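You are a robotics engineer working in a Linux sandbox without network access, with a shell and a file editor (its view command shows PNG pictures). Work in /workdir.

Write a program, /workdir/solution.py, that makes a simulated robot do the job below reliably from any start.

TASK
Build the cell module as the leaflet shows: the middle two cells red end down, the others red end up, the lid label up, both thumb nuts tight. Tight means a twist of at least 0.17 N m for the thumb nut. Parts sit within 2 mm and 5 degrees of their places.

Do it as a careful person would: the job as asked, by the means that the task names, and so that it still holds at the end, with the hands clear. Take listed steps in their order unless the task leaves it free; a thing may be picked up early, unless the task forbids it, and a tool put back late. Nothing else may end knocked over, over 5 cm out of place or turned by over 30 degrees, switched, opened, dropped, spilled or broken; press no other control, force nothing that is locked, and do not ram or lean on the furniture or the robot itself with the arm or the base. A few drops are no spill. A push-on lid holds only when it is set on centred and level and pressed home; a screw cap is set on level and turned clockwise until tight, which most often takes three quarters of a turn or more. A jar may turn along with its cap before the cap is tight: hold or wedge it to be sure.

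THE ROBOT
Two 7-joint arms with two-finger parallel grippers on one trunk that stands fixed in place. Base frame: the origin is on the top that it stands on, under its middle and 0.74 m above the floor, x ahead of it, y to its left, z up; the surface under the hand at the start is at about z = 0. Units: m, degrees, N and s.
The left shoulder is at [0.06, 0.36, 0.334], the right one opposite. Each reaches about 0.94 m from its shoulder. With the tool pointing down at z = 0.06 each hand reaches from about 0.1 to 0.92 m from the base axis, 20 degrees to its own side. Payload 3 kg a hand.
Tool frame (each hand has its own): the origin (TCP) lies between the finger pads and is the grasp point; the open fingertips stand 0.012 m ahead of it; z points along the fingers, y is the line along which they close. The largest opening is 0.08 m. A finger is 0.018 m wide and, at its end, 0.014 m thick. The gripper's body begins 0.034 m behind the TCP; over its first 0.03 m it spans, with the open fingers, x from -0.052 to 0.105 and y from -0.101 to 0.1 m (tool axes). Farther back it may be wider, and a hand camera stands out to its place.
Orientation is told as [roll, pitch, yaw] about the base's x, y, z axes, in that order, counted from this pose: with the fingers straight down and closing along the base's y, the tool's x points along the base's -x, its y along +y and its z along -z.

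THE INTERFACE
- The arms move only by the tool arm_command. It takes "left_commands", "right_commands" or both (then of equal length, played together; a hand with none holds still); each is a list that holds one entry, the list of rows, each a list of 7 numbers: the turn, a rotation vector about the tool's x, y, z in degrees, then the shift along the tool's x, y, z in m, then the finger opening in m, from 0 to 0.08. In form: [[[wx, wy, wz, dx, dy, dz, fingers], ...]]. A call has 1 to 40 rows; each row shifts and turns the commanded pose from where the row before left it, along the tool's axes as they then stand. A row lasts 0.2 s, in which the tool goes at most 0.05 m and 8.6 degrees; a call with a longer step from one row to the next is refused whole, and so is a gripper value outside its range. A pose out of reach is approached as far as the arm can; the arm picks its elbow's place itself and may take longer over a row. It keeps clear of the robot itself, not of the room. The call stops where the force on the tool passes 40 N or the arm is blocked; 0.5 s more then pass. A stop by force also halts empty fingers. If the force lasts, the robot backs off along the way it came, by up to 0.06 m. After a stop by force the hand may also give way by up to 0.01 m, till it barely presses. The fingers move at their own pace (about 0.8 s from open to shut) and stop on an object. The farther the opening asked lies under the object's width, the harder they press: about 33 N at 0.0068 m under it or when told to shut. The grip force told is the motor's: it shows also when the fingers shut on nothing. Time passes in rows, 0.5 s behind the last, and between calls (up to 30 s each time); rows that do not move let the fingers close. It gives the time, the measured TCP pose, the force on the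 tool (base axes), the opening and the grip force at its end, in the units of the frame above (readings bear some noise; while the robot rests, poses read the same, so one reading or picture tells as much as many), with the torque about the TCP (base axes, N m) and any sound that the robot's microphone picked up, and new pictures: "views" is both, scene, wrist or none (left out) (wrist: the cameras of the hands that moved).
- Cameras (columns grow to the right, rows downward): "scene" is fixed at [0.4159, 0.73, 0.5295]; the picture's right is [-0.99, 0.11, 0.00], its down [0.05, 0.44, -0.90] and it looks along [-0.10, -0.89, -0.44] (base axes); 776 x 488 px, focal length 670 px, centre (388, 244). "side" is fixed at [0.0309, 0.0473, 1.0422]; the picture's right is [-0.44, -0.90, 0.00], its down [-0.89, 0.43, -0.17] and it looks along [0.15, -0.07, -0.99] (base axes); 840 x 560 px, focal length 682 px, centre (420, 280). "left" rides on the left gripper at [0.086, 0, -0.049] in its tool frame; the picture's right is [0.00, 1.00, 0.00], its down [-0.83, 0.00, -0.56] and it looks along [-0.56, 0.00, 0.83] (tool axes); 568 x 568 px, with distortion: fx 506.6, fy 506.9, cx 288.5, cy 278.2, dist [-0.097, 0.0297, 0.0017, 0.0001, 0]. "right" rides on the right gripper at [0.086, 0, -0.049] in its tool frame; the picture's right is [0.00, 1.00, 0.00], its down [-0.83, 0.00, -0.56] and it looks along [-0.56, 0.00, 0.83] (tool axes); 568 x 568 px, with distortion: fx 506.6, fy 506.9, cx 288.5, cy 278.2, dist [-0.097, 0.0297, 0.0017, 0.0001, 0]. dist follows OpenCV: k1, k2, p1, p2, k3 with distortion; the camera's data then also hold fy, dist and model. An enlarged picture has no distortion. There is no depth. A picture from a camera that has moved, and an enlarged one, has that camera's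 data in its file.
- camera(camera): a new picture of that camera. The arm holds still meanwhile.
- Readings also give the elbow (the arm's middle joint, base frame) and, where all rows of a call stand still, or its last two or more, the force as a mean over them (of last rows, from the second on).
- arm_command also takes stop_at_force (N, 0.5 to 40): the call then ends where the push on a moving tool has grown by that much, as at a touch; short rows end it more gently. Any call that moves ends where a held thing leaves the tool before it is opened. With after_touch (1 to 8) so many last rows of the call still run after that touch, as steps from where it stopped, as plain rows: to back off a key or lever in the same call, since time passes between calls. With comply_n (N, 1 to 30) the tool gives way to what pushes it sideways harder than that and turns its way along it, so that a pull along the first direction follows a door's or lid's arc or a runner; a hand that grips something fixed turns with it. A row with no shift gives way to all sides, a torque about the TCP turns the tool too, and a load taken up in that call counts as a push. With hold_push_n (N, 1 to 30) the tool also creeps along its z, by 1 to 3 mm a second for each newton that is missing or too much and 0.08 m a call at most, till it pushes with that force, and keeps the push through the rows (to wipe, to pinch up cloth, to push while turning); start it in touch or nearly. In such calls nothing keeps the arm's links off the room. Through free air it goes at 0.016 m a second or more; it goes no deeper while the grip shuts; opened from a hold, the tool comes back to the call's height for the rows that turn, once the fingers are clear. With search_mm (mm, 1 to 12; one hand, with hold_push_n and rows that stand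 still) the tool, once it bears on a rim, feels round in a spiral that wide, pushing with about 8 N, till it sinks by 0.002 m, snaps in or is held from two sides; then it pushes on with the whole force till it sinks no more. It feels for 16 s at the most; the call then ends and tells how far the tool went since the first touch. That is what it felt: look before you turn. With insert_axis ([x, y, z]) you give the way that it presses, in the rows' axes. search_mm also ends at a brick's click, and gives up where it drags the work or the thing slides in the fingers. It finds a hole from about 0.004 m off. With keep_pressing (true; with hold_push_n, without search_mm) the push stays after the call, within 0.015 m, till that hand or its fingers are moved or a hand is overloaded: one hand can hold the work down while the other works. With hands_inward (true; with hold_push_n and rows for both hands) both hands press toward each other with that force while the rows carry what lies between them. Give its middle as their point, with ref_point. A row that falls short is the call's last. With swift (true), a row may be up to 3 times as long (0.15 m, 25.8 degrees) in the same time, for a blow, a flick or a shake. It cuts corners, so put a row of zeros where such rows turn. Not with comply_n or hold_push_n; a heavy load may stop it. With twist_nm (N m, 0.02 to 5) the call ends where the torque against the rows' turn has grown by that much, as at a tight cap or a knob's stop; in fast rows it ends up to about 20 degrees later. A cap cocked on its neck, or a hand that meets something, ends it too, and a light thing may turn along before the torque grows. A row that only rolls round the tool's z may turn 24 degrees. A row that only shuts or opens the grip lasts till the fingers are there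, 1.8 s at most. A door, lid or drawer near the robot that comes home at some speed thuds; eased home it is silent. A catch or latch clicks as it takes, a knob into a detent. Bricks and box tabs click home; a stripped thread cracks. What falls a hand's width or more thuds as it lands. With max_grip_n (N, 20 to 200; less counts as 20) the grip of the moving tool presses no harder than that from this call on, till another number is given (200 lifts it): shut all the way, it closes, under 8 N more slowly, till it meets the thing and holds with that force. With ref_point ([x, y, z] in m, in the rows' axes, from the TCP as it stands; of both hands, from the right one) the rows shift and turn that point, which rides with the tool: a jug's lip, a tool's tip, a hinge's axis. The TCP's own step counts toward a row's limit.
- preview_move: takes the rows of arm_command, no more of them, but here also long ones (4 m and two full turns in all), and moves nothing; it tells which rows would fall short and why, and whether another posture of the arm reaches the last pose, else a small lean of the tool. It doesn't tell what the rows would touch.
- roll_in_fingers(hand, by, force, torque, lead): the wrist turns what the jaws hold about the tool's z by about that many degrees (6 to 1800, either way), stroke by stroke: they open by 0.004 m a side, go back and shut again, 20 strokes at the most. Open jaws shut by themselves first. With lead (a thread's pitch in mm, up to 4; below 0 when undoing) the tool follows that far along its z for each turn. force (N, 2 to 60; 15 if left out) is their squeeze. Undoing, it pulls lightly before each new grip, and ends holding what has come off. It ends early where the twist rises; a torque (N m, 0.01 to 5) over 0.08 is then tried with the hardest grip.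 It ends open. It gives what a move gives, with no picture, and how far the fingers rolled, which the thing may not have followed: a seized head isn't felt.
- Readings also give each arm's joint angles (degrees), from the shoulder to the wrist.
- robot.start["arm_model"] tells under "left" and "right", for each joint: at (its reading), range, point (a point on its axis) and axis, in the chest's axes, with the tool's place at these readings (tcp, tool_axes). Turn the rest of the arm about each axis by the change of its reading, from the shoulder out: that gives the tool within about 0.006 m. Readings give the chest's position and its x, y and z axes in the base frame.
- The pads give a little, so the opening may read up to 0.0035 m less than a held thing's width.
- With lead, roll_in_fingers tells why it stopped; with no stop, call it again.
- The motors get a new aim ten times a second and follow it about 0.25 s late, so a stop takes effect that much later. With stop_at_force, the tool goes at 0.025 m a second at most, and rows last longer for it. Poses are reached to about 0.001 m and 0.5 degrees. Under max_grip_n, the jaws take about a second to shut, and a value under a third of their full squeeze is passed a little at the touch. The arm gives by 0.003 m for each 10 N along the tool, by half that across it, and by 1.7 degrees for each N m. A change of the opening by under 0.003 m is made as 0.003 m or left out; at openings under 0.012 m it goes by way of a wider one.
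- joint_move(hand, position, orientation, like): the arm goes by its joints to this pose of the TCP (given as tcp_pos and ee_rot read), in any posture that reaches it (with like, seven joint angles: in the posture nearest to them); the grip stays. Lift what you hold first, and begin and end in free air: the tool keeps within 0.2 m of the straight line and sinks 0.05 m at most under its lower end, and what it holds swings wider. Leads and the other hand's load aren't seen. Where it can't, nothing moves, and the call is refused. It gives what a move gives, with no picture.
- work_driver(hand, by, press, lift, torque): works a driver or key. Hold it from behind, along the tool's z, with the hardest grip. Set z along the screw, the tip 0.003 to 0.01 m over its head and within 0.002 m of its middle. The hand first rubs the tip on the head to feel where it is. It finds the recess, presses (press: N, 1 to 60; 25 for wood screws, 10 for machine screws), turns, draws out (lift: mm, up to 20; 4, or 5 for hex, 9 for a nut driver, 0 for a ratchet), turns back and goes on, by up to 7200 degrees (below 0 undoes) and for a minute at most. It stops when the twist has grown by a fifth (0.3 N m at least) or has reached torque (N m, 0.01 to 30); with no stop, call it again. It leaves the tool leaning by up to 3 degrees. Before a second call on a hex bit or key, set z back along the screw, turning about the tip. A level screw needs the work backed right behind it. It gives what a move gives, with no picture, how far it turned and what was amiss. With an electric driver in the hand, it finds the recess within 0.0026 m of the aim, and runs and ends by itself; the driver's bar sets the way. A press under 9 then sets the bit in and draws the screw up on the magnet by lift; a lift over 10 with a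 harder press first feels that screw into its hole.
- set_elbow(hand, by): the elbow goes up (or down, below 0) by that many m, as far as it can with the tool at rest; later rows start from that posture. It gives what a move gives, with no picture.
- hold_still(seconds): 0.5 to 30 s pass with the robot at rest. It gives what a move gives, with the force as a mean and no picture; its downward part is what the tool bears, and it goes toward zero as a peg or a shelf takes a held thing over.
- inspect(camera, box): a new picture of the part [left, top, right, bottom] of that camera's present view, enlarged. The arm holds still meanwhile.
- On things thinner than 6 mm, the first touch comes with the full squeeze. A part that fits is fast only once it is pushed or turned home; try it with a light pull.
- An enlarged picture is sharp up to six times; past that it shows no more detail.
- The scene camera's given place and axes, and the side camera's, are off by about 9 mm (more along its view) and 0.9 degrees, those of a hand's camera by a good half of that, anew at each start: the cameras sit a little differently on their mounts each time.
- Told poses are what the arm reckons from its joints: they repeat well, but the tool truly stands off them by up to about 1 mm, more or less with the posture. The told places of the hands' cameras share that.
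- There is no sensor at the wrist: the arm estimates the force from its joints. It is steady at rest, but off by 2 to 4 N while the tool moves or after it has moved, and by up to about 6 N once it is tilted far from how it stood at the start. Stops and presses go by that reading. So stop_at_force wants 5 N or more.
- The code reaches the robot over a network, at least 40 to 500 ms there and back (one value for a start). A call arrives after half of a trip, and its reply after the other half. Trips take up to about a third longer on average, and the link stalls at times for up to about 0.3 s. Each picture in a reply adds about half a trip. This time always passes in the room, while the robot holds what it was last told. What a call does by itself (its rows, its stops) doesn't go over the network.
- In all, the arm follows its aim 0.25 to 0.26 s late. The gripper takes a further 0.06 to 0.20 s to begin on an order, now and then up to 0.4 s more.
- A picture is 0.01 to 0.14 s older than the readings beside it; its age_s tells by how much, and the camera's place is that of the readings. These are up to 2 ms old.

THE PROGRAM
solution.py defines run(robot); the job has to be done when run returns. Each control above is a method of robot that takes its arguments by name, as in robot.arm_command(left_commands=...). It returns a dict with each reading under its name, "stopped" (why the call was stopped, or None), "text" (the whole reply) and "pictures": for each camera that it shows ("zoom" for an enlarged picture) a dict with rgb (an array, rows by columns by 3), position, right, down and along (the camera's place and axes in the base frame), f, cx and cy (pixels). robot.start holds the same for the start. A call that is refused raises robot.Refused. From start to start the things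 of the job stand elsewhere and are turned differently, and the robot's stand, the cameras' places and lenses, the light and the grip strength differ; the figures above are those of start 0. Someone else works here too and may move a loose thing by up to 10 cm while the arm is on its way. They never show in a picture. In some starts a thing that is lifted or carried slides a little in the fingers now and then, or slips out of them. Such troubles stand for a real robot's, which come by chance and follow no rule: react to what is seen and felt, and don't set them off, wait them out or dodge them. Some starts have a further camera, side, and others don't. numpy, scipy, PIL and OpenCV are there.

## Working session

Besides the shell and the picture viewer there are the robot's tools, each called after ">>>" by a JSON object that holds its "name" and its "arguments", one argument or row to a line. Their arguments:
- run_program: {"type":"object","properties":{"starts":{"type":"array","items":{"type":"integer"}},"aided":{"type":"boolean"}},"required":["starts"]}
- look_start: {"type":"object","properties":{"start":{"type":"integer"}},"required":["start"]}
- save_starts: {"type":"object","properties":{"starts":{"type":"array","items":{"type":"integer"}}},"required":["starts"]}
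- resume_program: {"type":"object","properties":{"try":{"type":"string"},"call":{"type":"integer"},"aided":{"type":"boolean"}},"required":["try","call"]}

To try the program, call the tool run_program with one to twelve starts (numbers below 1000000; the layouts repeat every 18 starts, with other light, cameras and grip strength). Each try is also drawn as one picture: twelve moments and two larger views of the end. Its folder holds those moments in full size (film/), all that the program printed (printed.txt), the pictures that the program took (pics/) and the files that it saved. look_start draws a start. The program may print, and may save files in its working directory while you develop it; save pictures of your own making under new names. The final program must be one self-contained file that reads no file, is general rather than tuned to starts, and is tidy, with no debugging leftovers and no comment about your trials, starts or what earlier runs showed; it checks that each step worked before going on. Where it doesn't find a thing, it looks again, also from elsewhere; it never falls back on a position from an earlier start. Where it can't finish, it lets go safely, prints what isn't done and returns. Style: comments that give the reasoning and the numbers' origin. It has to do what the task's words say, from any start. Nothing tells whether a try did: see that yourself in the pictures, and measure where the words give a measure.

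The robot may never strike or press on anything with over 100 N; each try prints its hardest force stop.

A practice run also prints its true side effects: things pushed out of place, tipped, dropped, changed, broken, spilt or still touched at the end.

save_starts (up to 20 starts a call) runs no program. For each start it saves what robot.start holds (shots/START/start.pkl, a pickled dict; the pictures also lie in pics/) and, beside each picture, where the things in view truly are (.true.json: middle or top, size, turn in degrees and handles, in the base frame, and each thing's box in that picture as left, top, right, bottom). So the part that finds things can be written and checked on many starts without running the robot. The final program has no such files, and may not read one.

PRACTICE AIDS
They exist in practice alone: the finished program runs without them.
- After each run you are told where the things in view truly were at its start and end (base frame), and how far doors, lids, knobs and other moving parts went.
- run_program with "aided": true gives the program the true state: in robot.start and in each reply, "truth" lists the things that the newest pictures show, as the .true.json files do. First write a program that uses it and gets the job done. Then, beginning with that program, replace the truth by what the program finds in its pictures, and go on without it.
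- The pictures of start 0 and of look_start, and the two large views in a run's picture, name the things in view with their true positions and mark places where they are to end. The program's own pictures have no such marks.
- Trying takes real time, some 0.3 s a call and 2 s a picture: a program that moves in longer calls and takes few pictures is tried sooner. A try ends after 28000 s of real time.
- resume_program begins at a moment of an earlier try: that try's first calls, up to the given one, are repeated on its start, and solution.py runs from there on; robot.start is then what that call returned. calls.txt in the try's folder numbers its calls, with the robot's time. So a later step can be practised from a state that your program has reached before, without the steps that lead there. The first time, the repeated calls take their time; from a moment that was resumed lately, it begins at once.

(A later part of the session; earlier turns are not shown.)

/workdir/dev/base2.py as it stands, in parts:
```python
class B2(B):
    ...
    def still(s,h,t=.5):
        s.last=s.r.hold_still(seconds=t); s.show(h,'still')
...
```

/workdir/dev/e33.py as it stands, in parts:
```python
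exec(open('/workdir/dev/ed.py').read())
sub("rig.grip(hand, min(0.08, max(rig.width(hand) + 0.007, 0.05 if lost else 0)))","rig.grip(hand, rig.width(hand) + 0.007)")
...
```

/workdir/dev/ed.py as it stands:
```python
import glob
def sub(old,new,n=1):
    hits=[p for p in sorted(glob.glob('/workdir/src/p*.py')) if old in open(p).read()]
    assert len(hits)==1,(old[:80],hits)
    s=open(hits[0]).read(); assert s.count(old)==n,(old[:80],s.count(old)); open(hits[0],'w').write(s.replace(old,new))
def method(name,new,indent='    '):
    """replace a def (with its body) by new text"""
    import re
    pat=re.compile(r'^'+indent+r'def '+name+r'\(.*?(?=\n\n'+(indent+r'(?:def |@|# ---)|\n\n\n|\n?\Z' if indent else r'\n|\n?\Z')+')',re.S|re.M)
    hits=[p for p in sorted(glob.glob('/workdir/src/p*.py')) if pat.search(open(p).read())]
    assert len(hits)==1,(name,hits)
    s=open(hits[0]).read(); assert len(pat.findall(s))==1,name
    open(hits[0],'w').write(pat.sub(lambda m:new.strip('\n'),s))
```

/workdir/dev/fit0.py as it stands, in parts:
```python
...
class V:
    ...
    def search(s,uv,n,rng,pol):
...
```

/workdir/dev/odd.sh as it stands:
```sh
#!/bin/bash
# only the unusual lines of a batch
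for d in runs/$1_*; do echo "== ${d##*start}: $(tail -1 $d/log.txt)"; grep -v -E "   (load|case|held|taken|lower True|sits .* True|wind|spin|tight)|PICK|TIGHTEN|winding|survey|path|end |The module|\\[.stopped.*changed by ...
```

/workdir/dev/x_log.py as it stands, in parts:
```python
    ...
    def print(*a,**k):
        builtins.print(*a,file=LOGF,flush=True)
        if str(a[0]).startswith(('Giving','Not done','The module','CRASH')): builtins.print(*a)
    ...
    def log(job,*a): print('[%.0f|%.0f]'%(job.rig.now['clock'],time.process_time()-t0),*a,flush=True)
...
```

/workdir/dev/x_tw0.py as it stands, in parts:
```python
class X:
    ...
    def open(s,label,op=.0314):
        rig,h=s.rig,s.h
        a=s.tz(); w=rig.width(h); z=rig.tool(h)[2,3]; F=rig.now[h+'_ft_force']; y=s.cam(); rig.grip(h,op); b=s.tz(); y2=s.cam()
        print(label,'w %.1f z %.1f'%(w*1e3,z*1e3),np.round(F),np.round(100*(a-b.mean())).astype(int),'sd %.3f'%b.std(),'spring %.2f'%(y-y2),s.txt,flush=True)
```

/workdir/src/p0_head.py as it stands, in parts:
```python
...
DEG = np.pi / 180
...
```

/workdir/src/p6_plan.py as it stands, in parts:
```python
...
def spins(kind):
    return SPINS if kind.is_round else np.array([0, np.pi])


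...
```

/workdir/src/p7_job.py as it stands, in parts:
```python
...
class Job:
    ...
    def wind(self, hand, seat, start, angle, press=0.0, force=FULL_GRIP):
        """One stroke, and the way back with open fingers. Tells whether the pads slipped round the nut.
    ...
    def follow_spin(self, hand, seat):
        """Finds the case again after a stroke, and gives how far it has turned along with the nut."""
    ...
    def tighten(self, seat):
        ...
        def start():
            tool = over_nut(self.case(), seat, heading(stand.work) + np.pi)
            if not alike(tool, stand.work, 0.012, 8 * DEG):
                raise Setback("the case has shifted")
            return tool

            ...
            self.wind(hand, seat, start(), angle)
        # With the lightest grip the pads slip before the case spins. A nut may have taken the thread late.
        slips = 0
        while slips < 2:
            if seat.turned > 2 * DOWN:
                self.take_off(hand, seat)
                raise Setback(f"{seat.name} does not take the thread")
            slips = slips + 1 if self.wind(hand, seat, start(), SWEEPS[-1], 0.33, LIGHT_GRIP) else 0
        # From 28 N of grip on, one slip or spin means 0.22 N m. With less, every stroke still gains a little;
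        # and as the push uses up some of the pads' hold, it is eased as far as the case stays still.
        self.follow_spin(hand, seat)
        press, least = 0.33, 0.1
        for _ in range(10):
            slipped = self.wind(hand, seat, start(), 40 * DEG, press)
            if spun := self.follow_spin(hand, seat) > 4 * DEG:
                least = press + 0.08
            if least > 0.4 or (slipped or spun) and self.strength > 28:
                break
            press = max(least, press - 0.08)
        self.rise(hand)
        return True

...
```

```bash
cd /workdir; dev/odd.sh 033 140; for s in 24 83 85; do echo "== $s"; grep -E "wind p0.[123]|spin|tight grip|TIGHTEN" runs/033_start$s/log.txt | sed -E 's/\[[0-9]+\|[0-9]+\] +//; s/case \(([-0-9.]+), \[[^]]*\]\)/c\1/; s/\(100.0, ([0-9]+).0\)/\1/g; s/wind //; s/sum [0-9]+ //' | tr '\n' ';' | sed 's/TIGHTEN/\nT/g' | cut -c1-1100; echo; done
```

```text
== 24: [1161|126] end 95
cell 5:  in row 5 (right hand): the held thing left the tool
[315|65] DROP cell tool (278.5,256.6,150.8) from (278.6,256.8,41.0) now 
[388|81] PUSH plate (117.3,-200.2,-0.1) left yaw -123 lean 0 CANDLE q[-81, 26, 3, -113, -2, 139, 91] (-75.2,49.5)
[540|100] SET_DOWN (350.0,150.0,17.4) right yaw 90 lean 30 q[64, 36, 0, -93, -13, 101, 25] #49
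[789|111] DRAG nutU (360.0,-20.0) 0 -> 0
nut 2: the case has shifted
== 77: [994|97] end 64
['heard: thud', 'stopped in row 7 (right hand): the held thing left the tool; the commanded pose is now the me
cell 5:  in row 7 (right hand): the held thing left the tool
[345|58] DROP cell tool (118.1,143.0,187.7) from (118.0,143.3,34.9) now (57.0,142.0,11.0) t90
[401|64] DRAG cellL (220.0,160.0) 1 -> 1
== 79: [1111|122] end 67
[446|88] DRAG plate (280.0,-230.0) 157 -> 157
[522|99] DRAG lid (320.0,-390.0) 106 -> 106
[841|115] DRAG nutU (330.0,-100.0) 0 -> 0
== 81: [820|99] end 61
the plate: the plate is not where it was
== 82: [926|96] end 65
[400|67]   lower False dz 16.1 [-0.4, 2.5, -0.6]
[409|67]   lower False dz 16.8 [0.7, 0.6, -0.2]
[424|69]   lower False dz 16.0 [1.0, 2.2, -1.6]
[432|69]   lower False dz 19.2 [0.1, 0.8, 0.8]
== 83: [937|119] end 72
[374|89] PUSH plate (150.6,-228.1,-0.3) left yaw -131 lean -10 q[-48, 34, -29, -108, 13, 143, 94] (-67.9,59.0)
== 84: [930|109] end 64
[131|53] DRAG case (220.0,-30.0) 11 -> 11
[713|99] DRAG nutU (360.0,60.0) -0 -> -0
== 85: [925|124] end 76
== 86: [826|103] end 58
== 87: [937|106] end 65
[196|49]   lower False dz 15.6 [-0.1, 1.2, -1.6]
[248|57]   lower False dz 16.8 [-1.8, -0.2, -2.1]
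[381|76] DRAG cellL (320.0,330.0) 104 -> 104
right a move was refused: it found no way there; nothing moved [54, 64, 36, -51, -37, 98, -156] [59, 28, -2, -119, 51, 78, 70]
== 88: [820|88] end 60
cell 4:  in row 4 (right hand): the held thing left the tool
[276|61] DROP cell tool (310.2,161.8,146.4) from (310.3,161.6,41.0) now 
== 89: [880|94] end 60
[364|67] DRAG plate (210.0,-530.0) 111 -> 111
[653|85] DRAG nutU (340.0,-450.0) 0 -> 0
== 24

T nut 1 case -85.4;p0.33 g21 slide 0.1 c-85.0 rel [80];p0.33 g20 slide 1.6 c-85.0 rel [108];p0.33 g21 slide 2.1 c-85.0 rel [111];spin 0.3;p0.33 g21 slide 2.5 c-85.0 rel [112];spin 0.0;p0.25 g21 slide 1.8 c-85.0 rel [112];spin 0.2;p0.17 g22 slide 1.5 c-85.0 rel [112];spin 0.1;p0.10 g21 slide 0.9 c-85.0 rel [113];spin 0.4;p0.10 g21 slide 0.8 c-86.0 rel [113];spin 0.4;p0.10 g21 slide 0.8 c-87.0 rel [114];spin 0.9;p0.10 g21 slide -0.3 c-87.0 rel [114];spin 0.1;p0.10 g21 slide 0.9 c-88.0 rel [114];spin 0.9;p0.10 g21 slide 0.4 c-88.0 rel [115];spin 0.0;p0.10 g21 slide 0.5 c-88.0 rel [115];spin 0.0;tight grip 21 c-88.0 rel [115];
T nut 2 case -88.3;p0.33 g21 slide 1.2 c-88.0 rel [116, 159];p0.33 g21 slide 1.4 c-88.0 rel [116, 14];p0.33 g21 slide 2.4 c-89.0 rel [115, 18];p0.33 g21 slide 2.5 c-89.0 rel [116, 19];spin 1.4;p0.33 g21 slide 2.1 c-90.0 rel [115, 19];spin 0.3;p0.25 g20 slide 1.7 c-90.0 rel [115, 19];spin 0.2;p0.17 g22 slide 1.0 c-90.0 rel [116, 20];spin 0.3;p0.10 g21 slide 0.1 c-91.0 rel [116, 20];spin 1.0;p0.10 g22 slide 0.9 c-92.0 rel [116, 21];spin 1.3;p0.10 g21 slide -0.1 c-94.0 rel [116, 22];spin 2.0;p0.10 g21 slide 1.0 c-95.0 rel [116, 22];spin 1.1;p0.10 g22 slide 0.8 c-96.0 rel [116, 23];spin 0.8;
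T nut 2 case -96.7;p0.33 g21 slide 2.3 c-96.0 rel [116, 23];p0.33 g21 slide 2.5 c-97.0 rel [115, 23];spin 1.0;p0.33 g20 slide 1.8 c-97.0 rel [116, 24];spin 1.2;p0.25 g21 slide 1.6 c-98.0 rel [115, 24];spin 0.9;p0.17 g21 slide 0.8 c-99.0 rel [115, 25];spin 0.2;p0.10 g21 slide 1.2 c-100.0 rel [116, 25];spin 1.1;p0.10 g21 slide 1.1 c-102.0 rel [115, 25];spin 1.7;p0.10 g22 slide 0.6 c-103.0 rel [115, 25];spin 0.6;p0.10 g21 slide 1.1 c-103.0 rel [115, 26];spin 0.5;p0.10 g21 slide 0.7 c-104.0 rel [115, 26];spin 1.0;p0.10 g21 slide 0.7 c-104.0 rel [116, 27];spin 0.5;p0.10 g21 slide 0.8 c-105.0 rel [115, 28];spin 0.6;tight grip 21 c-105.0 rel [115, 28];

== 83

T nut 1 case -64.8;p0.33 g22 slide 0.3 c115.0 rel [39];p0.33 g22 slide 1.5 c115.0 rel [73];p0.33 g22 slide 2.9 c115.0 rel [74];spin 0.2;p0.33 g22 slide 2.1 c115.0 rel [76];spin 0.5;p0.25 g22 slide 1.8 c113.0 rel [76];spin 1.2;p0.17 g22 slide 1.5 c110.0 rel [77];spin 3.6;p0.10 g22 slide 0.6 c100.0 rel [78];spin 9.8;p0.18 g22 slide 1.6 c99.0 rel [78];spin 0.6;p0.18 g22 slide 1.2 c84.0 rel [79];spin 14.6;p0.26 g22 slide 1.8 c78.0 rel [80];spin 7.2;p0.34 g22 slide 2.4 c75.0 rel [80];spin 2.9;p0.34 g22 slide 1.8 c62.0 rel [80];spin 12.4;tight grip 22 c62.0 rel [80];
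T nut 2 case -117.4;p0.33 g22 slide 0.3 c62.0 rel [80, 175];p0.33 g22 slide 0.7 c62.0 rel [80, 32];p0.33 g21 slide 1.6 c53.0 rel [80, 33];p0.33 g21 slide 1.4 c46.0 rel [80, 35];p0.33 g22 slide 1.8 c38.0 rel [80, 35];p0.33 g22 slide 1.8 c37.0 rel [80, 35];spin 25.2;p0.33 g22 slide 1.8 c37.0 rel [80, 36];spin 0.2;p0.25 g22 slide 1.6 c36.0 rel [80, 38];spin 1.1;p0.17 g22 slide 0.7 c28.0 rel [80, 38];spin 8.3;p0.25 g22 slide 1.0 c9.0 rel [80, 38];spin 19.1;p0.33 g22 slide 1.6 c2.0 rel [80, 38];spin 6.4;tight grip 22 c2.0 rel [80, 38];

== 85

T nut 1 case -78.3;p0.33 g22 slide 0.2 c-78.0 rel [11];p0.33 g22 slide 1.0 c-78.0 rel [42];p0.33 g22 slide 2.1 c-82.0 rel [44];p0.33 g22 slide 2.2 c-83.0 rel [44];spin 5.2;p0.33 g23 slide 2.2 c-84.0 rel [45];spin 0.4;p0.25 g22 slide 1.9 c-84.0 rel [46];spin 0.5;p0.17 g22 slide 1.3 c-85.0 rel [47];spin 1.1;p0.10 g22 slide 0.9 c-86.0 rel [48];spin 1.3;p0.10 g22 slide 0.5 c-97.0 rel [48];spin 10.7;p0.18 g22 slide 1.3 c-98.0 rel [48];spin 0.7;p0.18 g22 slide 0.9 c-116.0 rel [48];spin 17.9;p0.26 g21 slide 1.1 c-129.0 rel [48];spin 13.0;p0.34 g22 slide 1.5 c-138.0 rel [49];spin 9.0;tight grip 22 c-138.0 rel [49];
T nut 2 case -138.4;p0.33 g22 slide 0.6 c-138.0 rel [49, 18];p0.33 g22 slide 1.2 c-138.0 rel [49, 46];p0.33 g22 slide 2.0 c-138.0 rel [49, 53];p0.33 g22 slide 2.0 c-138.0 rel [49, 53];spin 0.3;p0.33 g22 slide 1.7 c-139.0 rel [49, 54];spin 0.8;p0.25 g22 slide 1.2 c-142.0 rel [49, 56];spin 3.3;p0.17 g23 slide 1.0 c-149.0 rel [49, 56];spin 6.5;p0.25 g22 slide 1.2 c-157.0 rel [49, 56];spin 8.1;p0.33 g22 slide 1.6 c-158.0 rel [49, 58];spin 1.5;p0.33 g22 slide 1.9 c-158.0 rel [49, 58];spin 0.1;p0.33 g22 slide 1.8 c-164.0 rel [49, 58];spin 5.7;tight grip 22 c-164.0 rel [49, 58];
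```

```bash
cd /workdir; cat > dev/t_tight.py <<'E'
import re,glob,sys
rows=[]
for f in sorted(sum((glob.glob(f'runs/{b}_*/log.txt') for b in sys.argv[1:]),[])):
    cur=None
    for l in open(f):
        if m:=re.search(r'TIGHTEN (nut \d) case ([-\d.]+)',l): cur=dict(run=f[5:8]+'_'+f.split('start')[1].split('/')[0],S=[],c=float(m[2]),hand='?')
        elif cur and (m:=re.search(r'winding (\w)',l)): cur['hand']=m[1]
        elif cur and (m:=re.search(r'wind p(0\.[123]\d) g(\d+) slide ([-\d.]+) sum \d+ case \(([-\d.]+).*rel \[(.*)\]',l)):
            cur['S'].append((float(m[1]),int(m[2]),float(m[3]),float(m[4]),[float(x) for x in re.findall(r', ([\d.]+)\)',m[5])]))
        elif cur and 'spin' in l and 'full' not in cur: cur['full']=len(cur['S'])
        elif cur and 'tight grip' in l: rows.append(cur); cur=None
w=lambda a:(a+90)%180-90
for r in sorted(rows,key=lambda r:r['S'][-1][1]):
    S=r['S']; k=r.get('full',0); o=[]; c=r['c']; prev=None
    for i,(p,g,sl,cy,rel) in enumerate(S):
        adv='' 
        if prev and len(prev)==len(rel):
            if len(rel)==1: adv='%+.0f'%w(rel[0]-prev[0])
            elif len(rel)==2:
                a=[w(rel[0]-prev[0]),w(rel[1]-prev[1])]; b=[w(rel[0]-prev[1]),w(rel[1]-prev[0])]
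                a=min(a,b,key=lambda x:min(map(abs,x))+.01*max(map(abs,x))); adv='%+.0f'%max(a,key=abs)
        if i>=k-2 and i<k+3: o.append(('| ' if i==k else '')+'g%d s%.1f c%.0f n%s'%(g,sl,-w(cy-c),adv))
        c,prev=cy,rel
    print(r['run'],r['hand'],'; '.join(o))
E
python3 dev/t_tight.py 031 032 033 | cut -c1-140
```

```text
033_24 r g20 s1.6 c-0 n+28; g21 s2.1 c-0 n+3; | g21 s2.5 c-0 n+1; g21 s1.8 c-0 n+0; g22 s1.5 c-0 n+0
033_24 r g21 s2.3 c-1 n; g21 s2.5 c1 n-1; | g20 s1.8 c-0 n+1; g21 s1.6 c1 n-1; g21 s0.8 c1 n+1
031_60 r g22 s2.3 c-0 n+2; g22 s2.5 c-0 n+1; | g22 s1.9 c-0 n+0; g22 s1.1 c1 n+1; g22 s1.0 c1 n+1
031_60 r g22 s2.0 c1 n+3; g22 s2.1 c-0 n+1; | g22 s2.2 c1 n+1; g22 s1.0 c1 n+0; g22 s0.9 c1 n+1
033_83 l g22 s1.5 c-0 n+34; g22 s2.9 c-0 n+1; | g22 s2.1 c-0 n+2; g22 s1.8 c2 n+0; g22 s1.5 c3 n+1
033_83 l g22 s1.8 c8 n+0; g22 s1.8 c1 n+0; | g22 s1.8 c-0 n+1; g22 s1.6 c1 n+2; g22 s0.7 c8 n+0
033_85 l g22 s2.1 c4 n+2; g22 s2.2 c1 n+0; | g23 s2.2 c1 n+1; g22 s1.9 c-0 n+1; g22 s1.3 c1 n+1
033_85 l g22 s2.0 c-0 n+7; g22 s2.0 c-0 n+0; | g22 s1.7 c1 n+1; g22 s1.2 c3 n+2; g23 s1.0 c7 n+0
032_78 r g19 s1.8 c-0 n+2; g20 s2.1 c-0 n+1; | g25 s2.3 c-0 n+5; g25 s1.5 c-0 n+0; g25 s0.7 c-0 n+1
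031_61 l g19 s2.0 c-0 n+4; g18 s2.0 c-0 n+0; | g24 s1.9 c1 n+9; g25 s1.4 c1 n-1; g25 s1.6 c-0 n+0
032_61 l g19 s1.6 c1 n+1; g20 s1.8 c-0 n+3; | g25 s1.5 c-0 n+3; g26 s1.7 c1 n+1; g26 s1.3 c1 n+1
031_61 l g19 s2.2 c-0 n+8; g19 s2.1 c-0 n+0; | g25 s1.6 c-0 n+6; g25 s1.4 c-0 n+1; g25 s1.5 c-0 n+1
032_61 l g18 s2.1 c-0 n+4; g20 s1.9 c1 n+1; | g25 s1.9 c-0 n+7; g25 s1.2 c-0 n+3; g25 s0.9 c1 n-1
032_78 r g20 s2.0 c-0 n+4; g19 s2.0 c-0 n+0; | g26 s2.1 c4 n+10
031_56 r g19 s1.6 c-0 n+27; g18 s1.8 c1 n+2; | g28 s2.2 c-0 n+10
033_82 r g17 s1.8 c1 n+1; g17 s1.6 c-0 n+1; | g28 s2.1 c6 n+10
033_82 r g18 s2.0 c-0 n+3; g18 s1.6 c2 n+1; | g28 s1.9 c-0 n+16; g28 s1.8 c5 n+0; g28 s2.3 c1 n+0
031_56 r g19 s2.3 c1 n+3; g17 s2.3 c-0 n+1; | g29 s1.6 c-0 n+15
033_81 r g19 s2.4 c-0 n+3; g18 s2.0 c5 n+1; | g29 s2.0 c1 n+10
031_65 r g18 s2.0 c-0 n+4; g18 s1.6 c2 n+0; | g30 s1.6 c9 n+12
031_65 l g18 s1.5 c3 n+1; g18 s1.5 c1 n+3; | g30 s1.7 c2 n+15
032_67 l g17 s1.8 c-0 n+6; g18 s1.7 c-0 n+1; | g30 s1.8 c1 n+16
032_74 r g17 s1.6 c-0 n+4; g18 s2.1 c7 n+1; | g30 s1.8 c-0 n+13
032_74 r g16 s2.3 c-0 n+5; g18 s2.0 c-0 n+1; | g30 s1.5 c-0 n+17
033_81 r g17 s1.7 c5 n+1; g19 s1.8 c-0 n+1; | g30 s2.0 c2 n+12
032_67 l g17 s1.5 c1 n+25; g17 s2.0 c-0 n+1; | g31 s2.1 c-0 n+15
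033_88 r g18 s1.9 c-0 n+1; g18 s2.0 c1 n+0; | g31 s2.2 c-0 n+13
033_88 r g18 s1.8 c-0 n+4; g18 s2.4 c1 n+1; | g31 s1.5 c-0 n+17
031_58 l g19 s1.8 c-1 n+2; g18 s1.9 c1 n+1; | g32 s2.0 c2 n+12
031_58 l g19 s1.4 c1 n+6; g18 s1.7 c3 n+1; | g32 s2.2 c4 n+13
031_63 r g18 s2.4 c-0 n+1; g19 s2.0 c1 n+0; | g32 s2.1 c9 n+10
031_63 r g19 s1.8 c-0 n+9; g18 s2.0 c2 n-1; | g32 s1.5 c8 n+16
032_63 r g19 s2.1 c-0 n+2; g18 s2.1 c2 n+0; | g32 s1.8 c-0 n+12
032_63 l g19 s1.7 c-0 n+24; g19 s1.9 c-0 n+4; | g32 s1.8 c1 n+17
032_68 l g19 s2.0 c-0 n+3; g19 s2.3 c-0 n+1; | g32 s1.6 c-0 n+16
032_68 r g18 s2.5 c-0 n+4; g19 s1.9 c1 n+1; | g33 s2.3 c-0 n+12
033_77 r g18 s2.3 c1 n+3; g18 s2.3 c1 n+2; | g33 s2.0 c-0 n+12
033_77 r g19 s1.8 c1 n-1; g19 s2.4 c-0 n+2; | g33 s2.1 c-0 n+17
031_57 l g17 s1.6 c-0 n+28; g20 s2.1 c-0 n+7; | g34 s2.1 c-0 n+14
031_57 l g20 s1.8 c1 n+5; g18 s1.5 c-0 n+0; | g34 s1.3 c1 n+13; g34 s0.8 c14 n+2
033_84 l g17 s1.7 c-0 n+27; g19 s2.5 c-0 n+6; | g34 s2.6 c-0 n+12
033_84 l g20 s1.5 c-0 n; g17 s1.4 c-0 n+34; | g34 s1.4 c1 n+21; g34 s2.1 c-0 n+4
031_71 r g17 s1.6 c-0 n+30; g21 s2.5 c-0 n+4; | g35 s3.2 c-0 n+10
031_71 r g17 s1.7 c-0 n+25; g21 s2.6 c-0 n+5; | g35 s2.1 c-0 n+19
031_64 r g17 s1.8 c-0 n+1; g17 s1.5 c7 n+4; | g36 s2.0 c10 n+7
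031_64 l g18 s1.7 c1 n+22; g18 s2.4 c-0 n+5; | g36 s2.2 c-0 n+21
032_70 l g18 s1.9 c-0 n+29; g18 s2.3 c1 n+5; | g36 s2.2 c-0 n+16
032_70 r g17 s1.5 c-0 n+0; g18 s1.9 c-0 n+1; | g36 s0.7 c-0 n+20; g36 s1.1 c16 n-1
032_80 l g18 s2.5 c-0 n+3; g17 s2.0 c-0 n+1; | g36 s2.4 c-0 n+14
032_80 r g17 s1.7 c1 n+5; g18 s1.6 c-0 n+2; | g36 s1.3 c1 n+20; g36 s1.2 c3 n+3; g36 s0.8 c8 n+1
033_86 l g18 s1.8 c1 n+1; g18 s2.6 c1 n+0; | g36 s2.1 c-0 n+14
033_86 l g17 s1.9 c-0 n+0; g18 s1.5 c-0 n+1; | g36 s1.8 c-0 n+18
032_75 l g18 s1.7 c-0 n+25; g18 s2.1 c-0 n+3; | g37 s2.4 c-0 n+17
032_75 l g17 s1.9 c-0 n+1; g17 s1.8 c1 n+0; | g37 s1.8 c-0 n+22
032_73 r g19 s2.4 c-0 n+3; g18 s1.6 c7 n+1; | g38 s1.5 c-0 n+19
033_87 r g18 s1.9 c1 n+1; g18 s1.6 c-0 n+1; | g38 s1.3 c2 n+15; g38 s1.6 c1 n+4
033_87 r g18 s1.5 c1 n+4; g18 s2.0 c1 n+1; | g38 s1.7 c-0 n+18
033_89 r g19 s1.8 c-0 n+2; g18 s1.8 c1 n+1; | g38 s2.4 c-0 n+14
033_89 r g19 s2.0 c-0 n+0; g19 s2.2 c-0 n+1; | g38 s2.2 c-0 n+14
032_73 r g19 s1.9 c-0 n+1; g18 s1.6 c1 n+1; | g39 s1.3 c1 n+17; g39 s1.1 c6 n+7
031_69 r g20 s1.5 c13 n+0; g19 s1.8 c4 n+1; | g42 s1.2 c9 n+13
031_69 r g20 s2.1 c1 n+2; g20 s2.4 c5 n+1; | g42 s2.0 c1 n+18
032_72 l g21 s2.6 c-0 n+2; g20 s2.3 c-0 n+1; | g42 s2.2 c-0 n+14
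032_72 l g21 s1.8 c-0 n+25; g20 s1.9 c-0 n+7; | g42 s1.5 c1 n+21
033_79 l g20 s2.0 c-0 n+31; g22 s2.4 c-0 n+1; | g42 s2.4 c-0 n+15
033_79 l g20 s1.6 c-0 n+6; g20 s1.7 c-0 n+1; | g42 s1.3 c-0 n+20; g42 s1.6 c4 n+0
031_59 l g17 s2.1 c-0 n+23; g17 s2.4 c1 n+2; | g44 s3.6 c-0 n+16
031_59 r g17 s1.6 c-0 n+23; g17 s2.1 c-0 n+7; | g44 s1.8 c-0 n+27
032_55 l g17 s2.0 c1 n+4; g17 s2.1 c-0 n+1; | g44 s2.5 c2 n+19
032_55 r g17 s1.7 c-0 n+20; g17 s2.5 c-0 n+3; | g44 s1.4 c1 n+29; g44 s1.2 c2 n+5; g44 s1.0 c3 n+2
```

```bash
cd /workdir; python3 - <<'E'
exec(open('/workdir/dev/ed.py').read())
sub('''        # From 28 N of grip on, one slip or spin means 0.22 N m. With less, every stroke still gains a little;
        # and as the push uses up some of the pads' hold, it is eased as far as the case stays still.
        self.follow_spin(hand, seat)
        press, least = 0.33, 0.1
        for _ in range(10):
            slipped = self.wind(hand, seat, start(), 40 * DEG, press)
            if spun := self.follow_spin(hand, seat) > 4 * DEG:
                least = press + 0.08
            if least > 0.4 or (slipped or spun) and self.strength > 28:
                break
            press = max(least, press - 0.08)
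''','''        # From 28 N of grip on, one slip means 0.22 N m. With less, each further stroke still gains a little;
        # and since the push uses up some of the pads' hold, it is eased till the case spins.
        self.follow_spin(hand, seat)
        spin = 0.0
        for press in (0.33, 0.25, 0.17) + (0.1,) * 7:
            slipped = self.wind(hand, seat, start(), 40 * DEG, press)
            spin += self.follow_spin(hand, seat)
            if spin > 8 * DEG or slipped and self.strength > 28:
                break
''')
E
grep -B6 -A3 "lower False" runs/033_start82/log.txt | grep -v "stopped in row" | cut -c1-140; echo; grep -B6 -A4 "lower False" runs/033_start87/log.txt | grep -v "stopped in row" | cut -c1-140; grep -B8 -A8 "SET_DOWN" runs/033_start24/log.txt | cut -c1-150
```

```text
[360|64]   sits cell 5 True [75 22 29 21 13  8] #32
[360|66] PICK cellU (188.7,396.6,34.9) right yaw -30 lean 50 q[66, 47, 7, -78, 54, 122, 115] hold (-21.4,0.0,18.0) #33
[387|66]   held w 0.0206 27.8
[394|67]   load (-21.2,0.0,17.3) tilt -50.0 sup 0.82  err(-0.7,-1.6,0.5) tilt 0 #34
[394|67]   case (191.1,67.2) -26.5  err(0.1,-1.8,0.2) tilt 0 dyaw -0.5
[400|67]   lower False dz 16.1 [-0.4, 2.5, -0.6]
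[403|67]   load (-21.2,0.0,17.3) tilt -50.0 sup 0.64  err(-0.3,-1.4,0.9) tilt 0 #35
[403|67]   case (191.1,67.5) -26.5  err(0.1,-1.5,0.2) tilt 0 dyaw -0.5
[409|67]   lower False dz 16.8 [0.7, 0.6, -0.2]
[414|67]   load (-21.2,0.0,17.3) tilt -50.0 sup 0.66  err(-0.7,-0.7,-0.4) tilt 50 #36
[414|68]   case (190.5,67.9) -26.6  err(-0.5,-1.1,0.1) tilt 0 dyaw -0.6
[418|68]   load (-21.2,0.0,17.3) tilt -50.0 sup 0.77  err(-0.4,-1.4,0.5) tilt 0 #37
[418|69]   case (191.2,67.2) -26.5  err(0.2,-1.8,0.2) tilt 0 dyaw -0.5
[424|69]   lower False dz 16.0 [1.0, 2.2, -1.6]
[427|69]   load (-21.2,0.0,17.3) tilt -50.0 sup 0.64  err(0.0,-1.4,0.7) tilt 0 #38
[427|69]   case (191.4,67.3) -26.5  err(0.4,-1.7,0.2) tilt 0 dyaw -0.5
[432|69]   lower False dz 19.2 [0.1, 0.8, 0.8]
[435|69]   load (-21.2,0.0,17.3) tilt -50.0 sup 0.57  err(-0.8,-0.9,0.9) tilt 1 #39
[435|69]   case (191.1,67.6) -26.1  err(0.1,-1.4,0.3) tilt 0 dyaw -0.1
[441|69]   lower True dz 0.3 [0.0, -1.3, 2.8]

[131|47] survey ['right', 'left'] block(287,180) case(120,100) cellD(261,130) cellD(313,230) cellL(260,307) cellU(262,180) cellU(312,179) ce
[131|48] PICK cellD (261.1,130.4,41.0) right yaw 60 lean 0 q[72, 9, -4, -131, 1, 140, 52] hold (0.0,0.0,28.0) #18
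[182|48]   held w 0.0205 38.4
[190|49]   load (0.1,0.2,28.5) tilt 0.0 sup 0.67  err(0.0,-0.4,-0.5) tilt 180 #19
[190|49]   case (121.0,99.5) -97.4  err(1.0,0.5,0.6) tilt 0 dyaw -0.4
[196|49]   lower False dz 15.6 [-0.1, 1.2, -1.6]
[199|50]   load (0.1,0.2,28.5) tilt 0.0 sup 0.59  err(-0.3,0.6,-0.1) tilt 180 #20
[199|51]   case (121.1,100.2) -97.5  err(0.1,0.2,0.7) tilt 0 dyaw 0.5
[206|51]   lower True dz -1.1 [0.7, 1.4, -0.4]
[219|55]   case (121.0,99.8) -97.5  err(-0.0,-0.2,0.1) tilt 0 dyaw 0.5
[219|55]   sits cell 1 True [71 34 28 17 16 12] #21
[219|56] PICK cellD (313.2,229.9,41.0) right yaw -135 lean 0 q[66, 25, 1, -106, 0, 131, -113] hold (0.0,0.0,28.0) #22
[234|56]   held w 0.0205 37.9
[241|57]   load (-0.2,0.1,28.5) tilt 0.0 sup 0.69  err(0.4,-0.0,-0.7) tilt 180 #23
[241|57]   case (121.0,100.0) -97.5  err(0.0,-0.0,0.2) tilt 0 dyaw 0.5
[248|57]   lower False dz 16.8 [-1.8, -0.2, -2.1]
[250|58]   load (-0.2,0.1,28.5) tilt 0.0 sup 0.70  err(0.4,-0.6,-0.2) tilt 180 #24
[250|58]   case (121.1,100.2) -97.3  err(0.1,0.2,0.3) tilt 0 dyaw -0.3
[257|58]   lower True dz -1.2 [-1.4, 0.6, 0.3]
[267|63]   case (121.1,100.2) -97.2  err(0.1,0.2,0.3) tilt 0 dyaw -0.2
[499|89]   load (-0.0,0.0,14.5) tilt 0.0 sup 0.31  err(0.4,0.3,0.2) tilt 0 dyaw 0.3 #46
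[499|90]   case (245.1,81.7) -85.8  err(0.1,0.7,0.2) tilt 0 dyaw 0.2
      ["stopped in row 2 (right hand): the force on the tool changed by as much as was asked; the commanded pose now
[504|90]   lower True dz 0.3 [0.0, -1.1, -0.4]
[512|90]   case (244.5,80.8) -85.8  err(-0.5,-0.2,0.1) tilt 0 dyaw 0.2
[512|90]   sits the lid True [56 12 17 21  6 11] #47
[512|99] PICK nutU (315.9,130.7,0.0) right yaw 75 lean 30 q[64, 32, 1, -100, -6, 102, 37] hold (-8.6,0.0,15.0) #48
[538|99]   held w 0.0239 21.1
[540|100] SET_DOWN (350.0,150.0,17.4) right yaw 90 lean 30 q[64, 36, 0, -93, -13, 101, 25] #49
[543|100]   load (-8.6,-0.0,14.8) tilt -30.0 sup 0.30  err(0.2,0.0,-0.3) tilt 0 #49
[550|100]   lower True dz -0.0 [0.5, -0.8, 3.9]
[554|100] PICK nutU (350.1,150.0,-0.0) right yaw -150 lean 0 q[59, 22, 2, -119, -1, 141, -104] hold (-0.0,0.0,14.4) #51
      path right 4
[571|101]   held w 0.0242 21.1
[576|102]   load (0.0,0.0,14.8) tilt -0.0 sup 0.29  err(-0.5,-1.0,-0.8) tilt 0 #52
[576|102]   case (244.7,80.8) -85.9  err(-0.3,-0.2,-0.1) tilt 0 dyaw 0.1
[580|102]   lower True dz -0.2 [1.2, -1.4, 0.5]
```

```bash
cd /workdir; ls; cat dev/build.sh; grep -n "self.note\|self.slide\b\|self.taken" src/*.py; wc -l src/*.py
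```

```text
__pycache__
bak
dev
pics
runs
shots
solution.py
src
start0
tools_layout.py
v
#!/bin/bash
cd /workdir; cat src/p*.py "$@" > solution.py; python3 -m py_compile solution.py && wc -l solution.py
src/p7_job.py:313:        self.taken = best.worth, unmoved.worth, (best.thing.place - planned.place) @ along
src/p7_job.py:497:                self.note = worths
src/p7_job.py:534:        self.slide = slide
    91 src/p0_head.py
   310 src/p1_arm.py
   224 src/p2_parts.py
   255 src/p3_vision.py
   238 src/p4_scene.py
   120 src/p5_rig.py
   356 src/p6_plan.py
   728 src/p7_job.py
  2322 total
```

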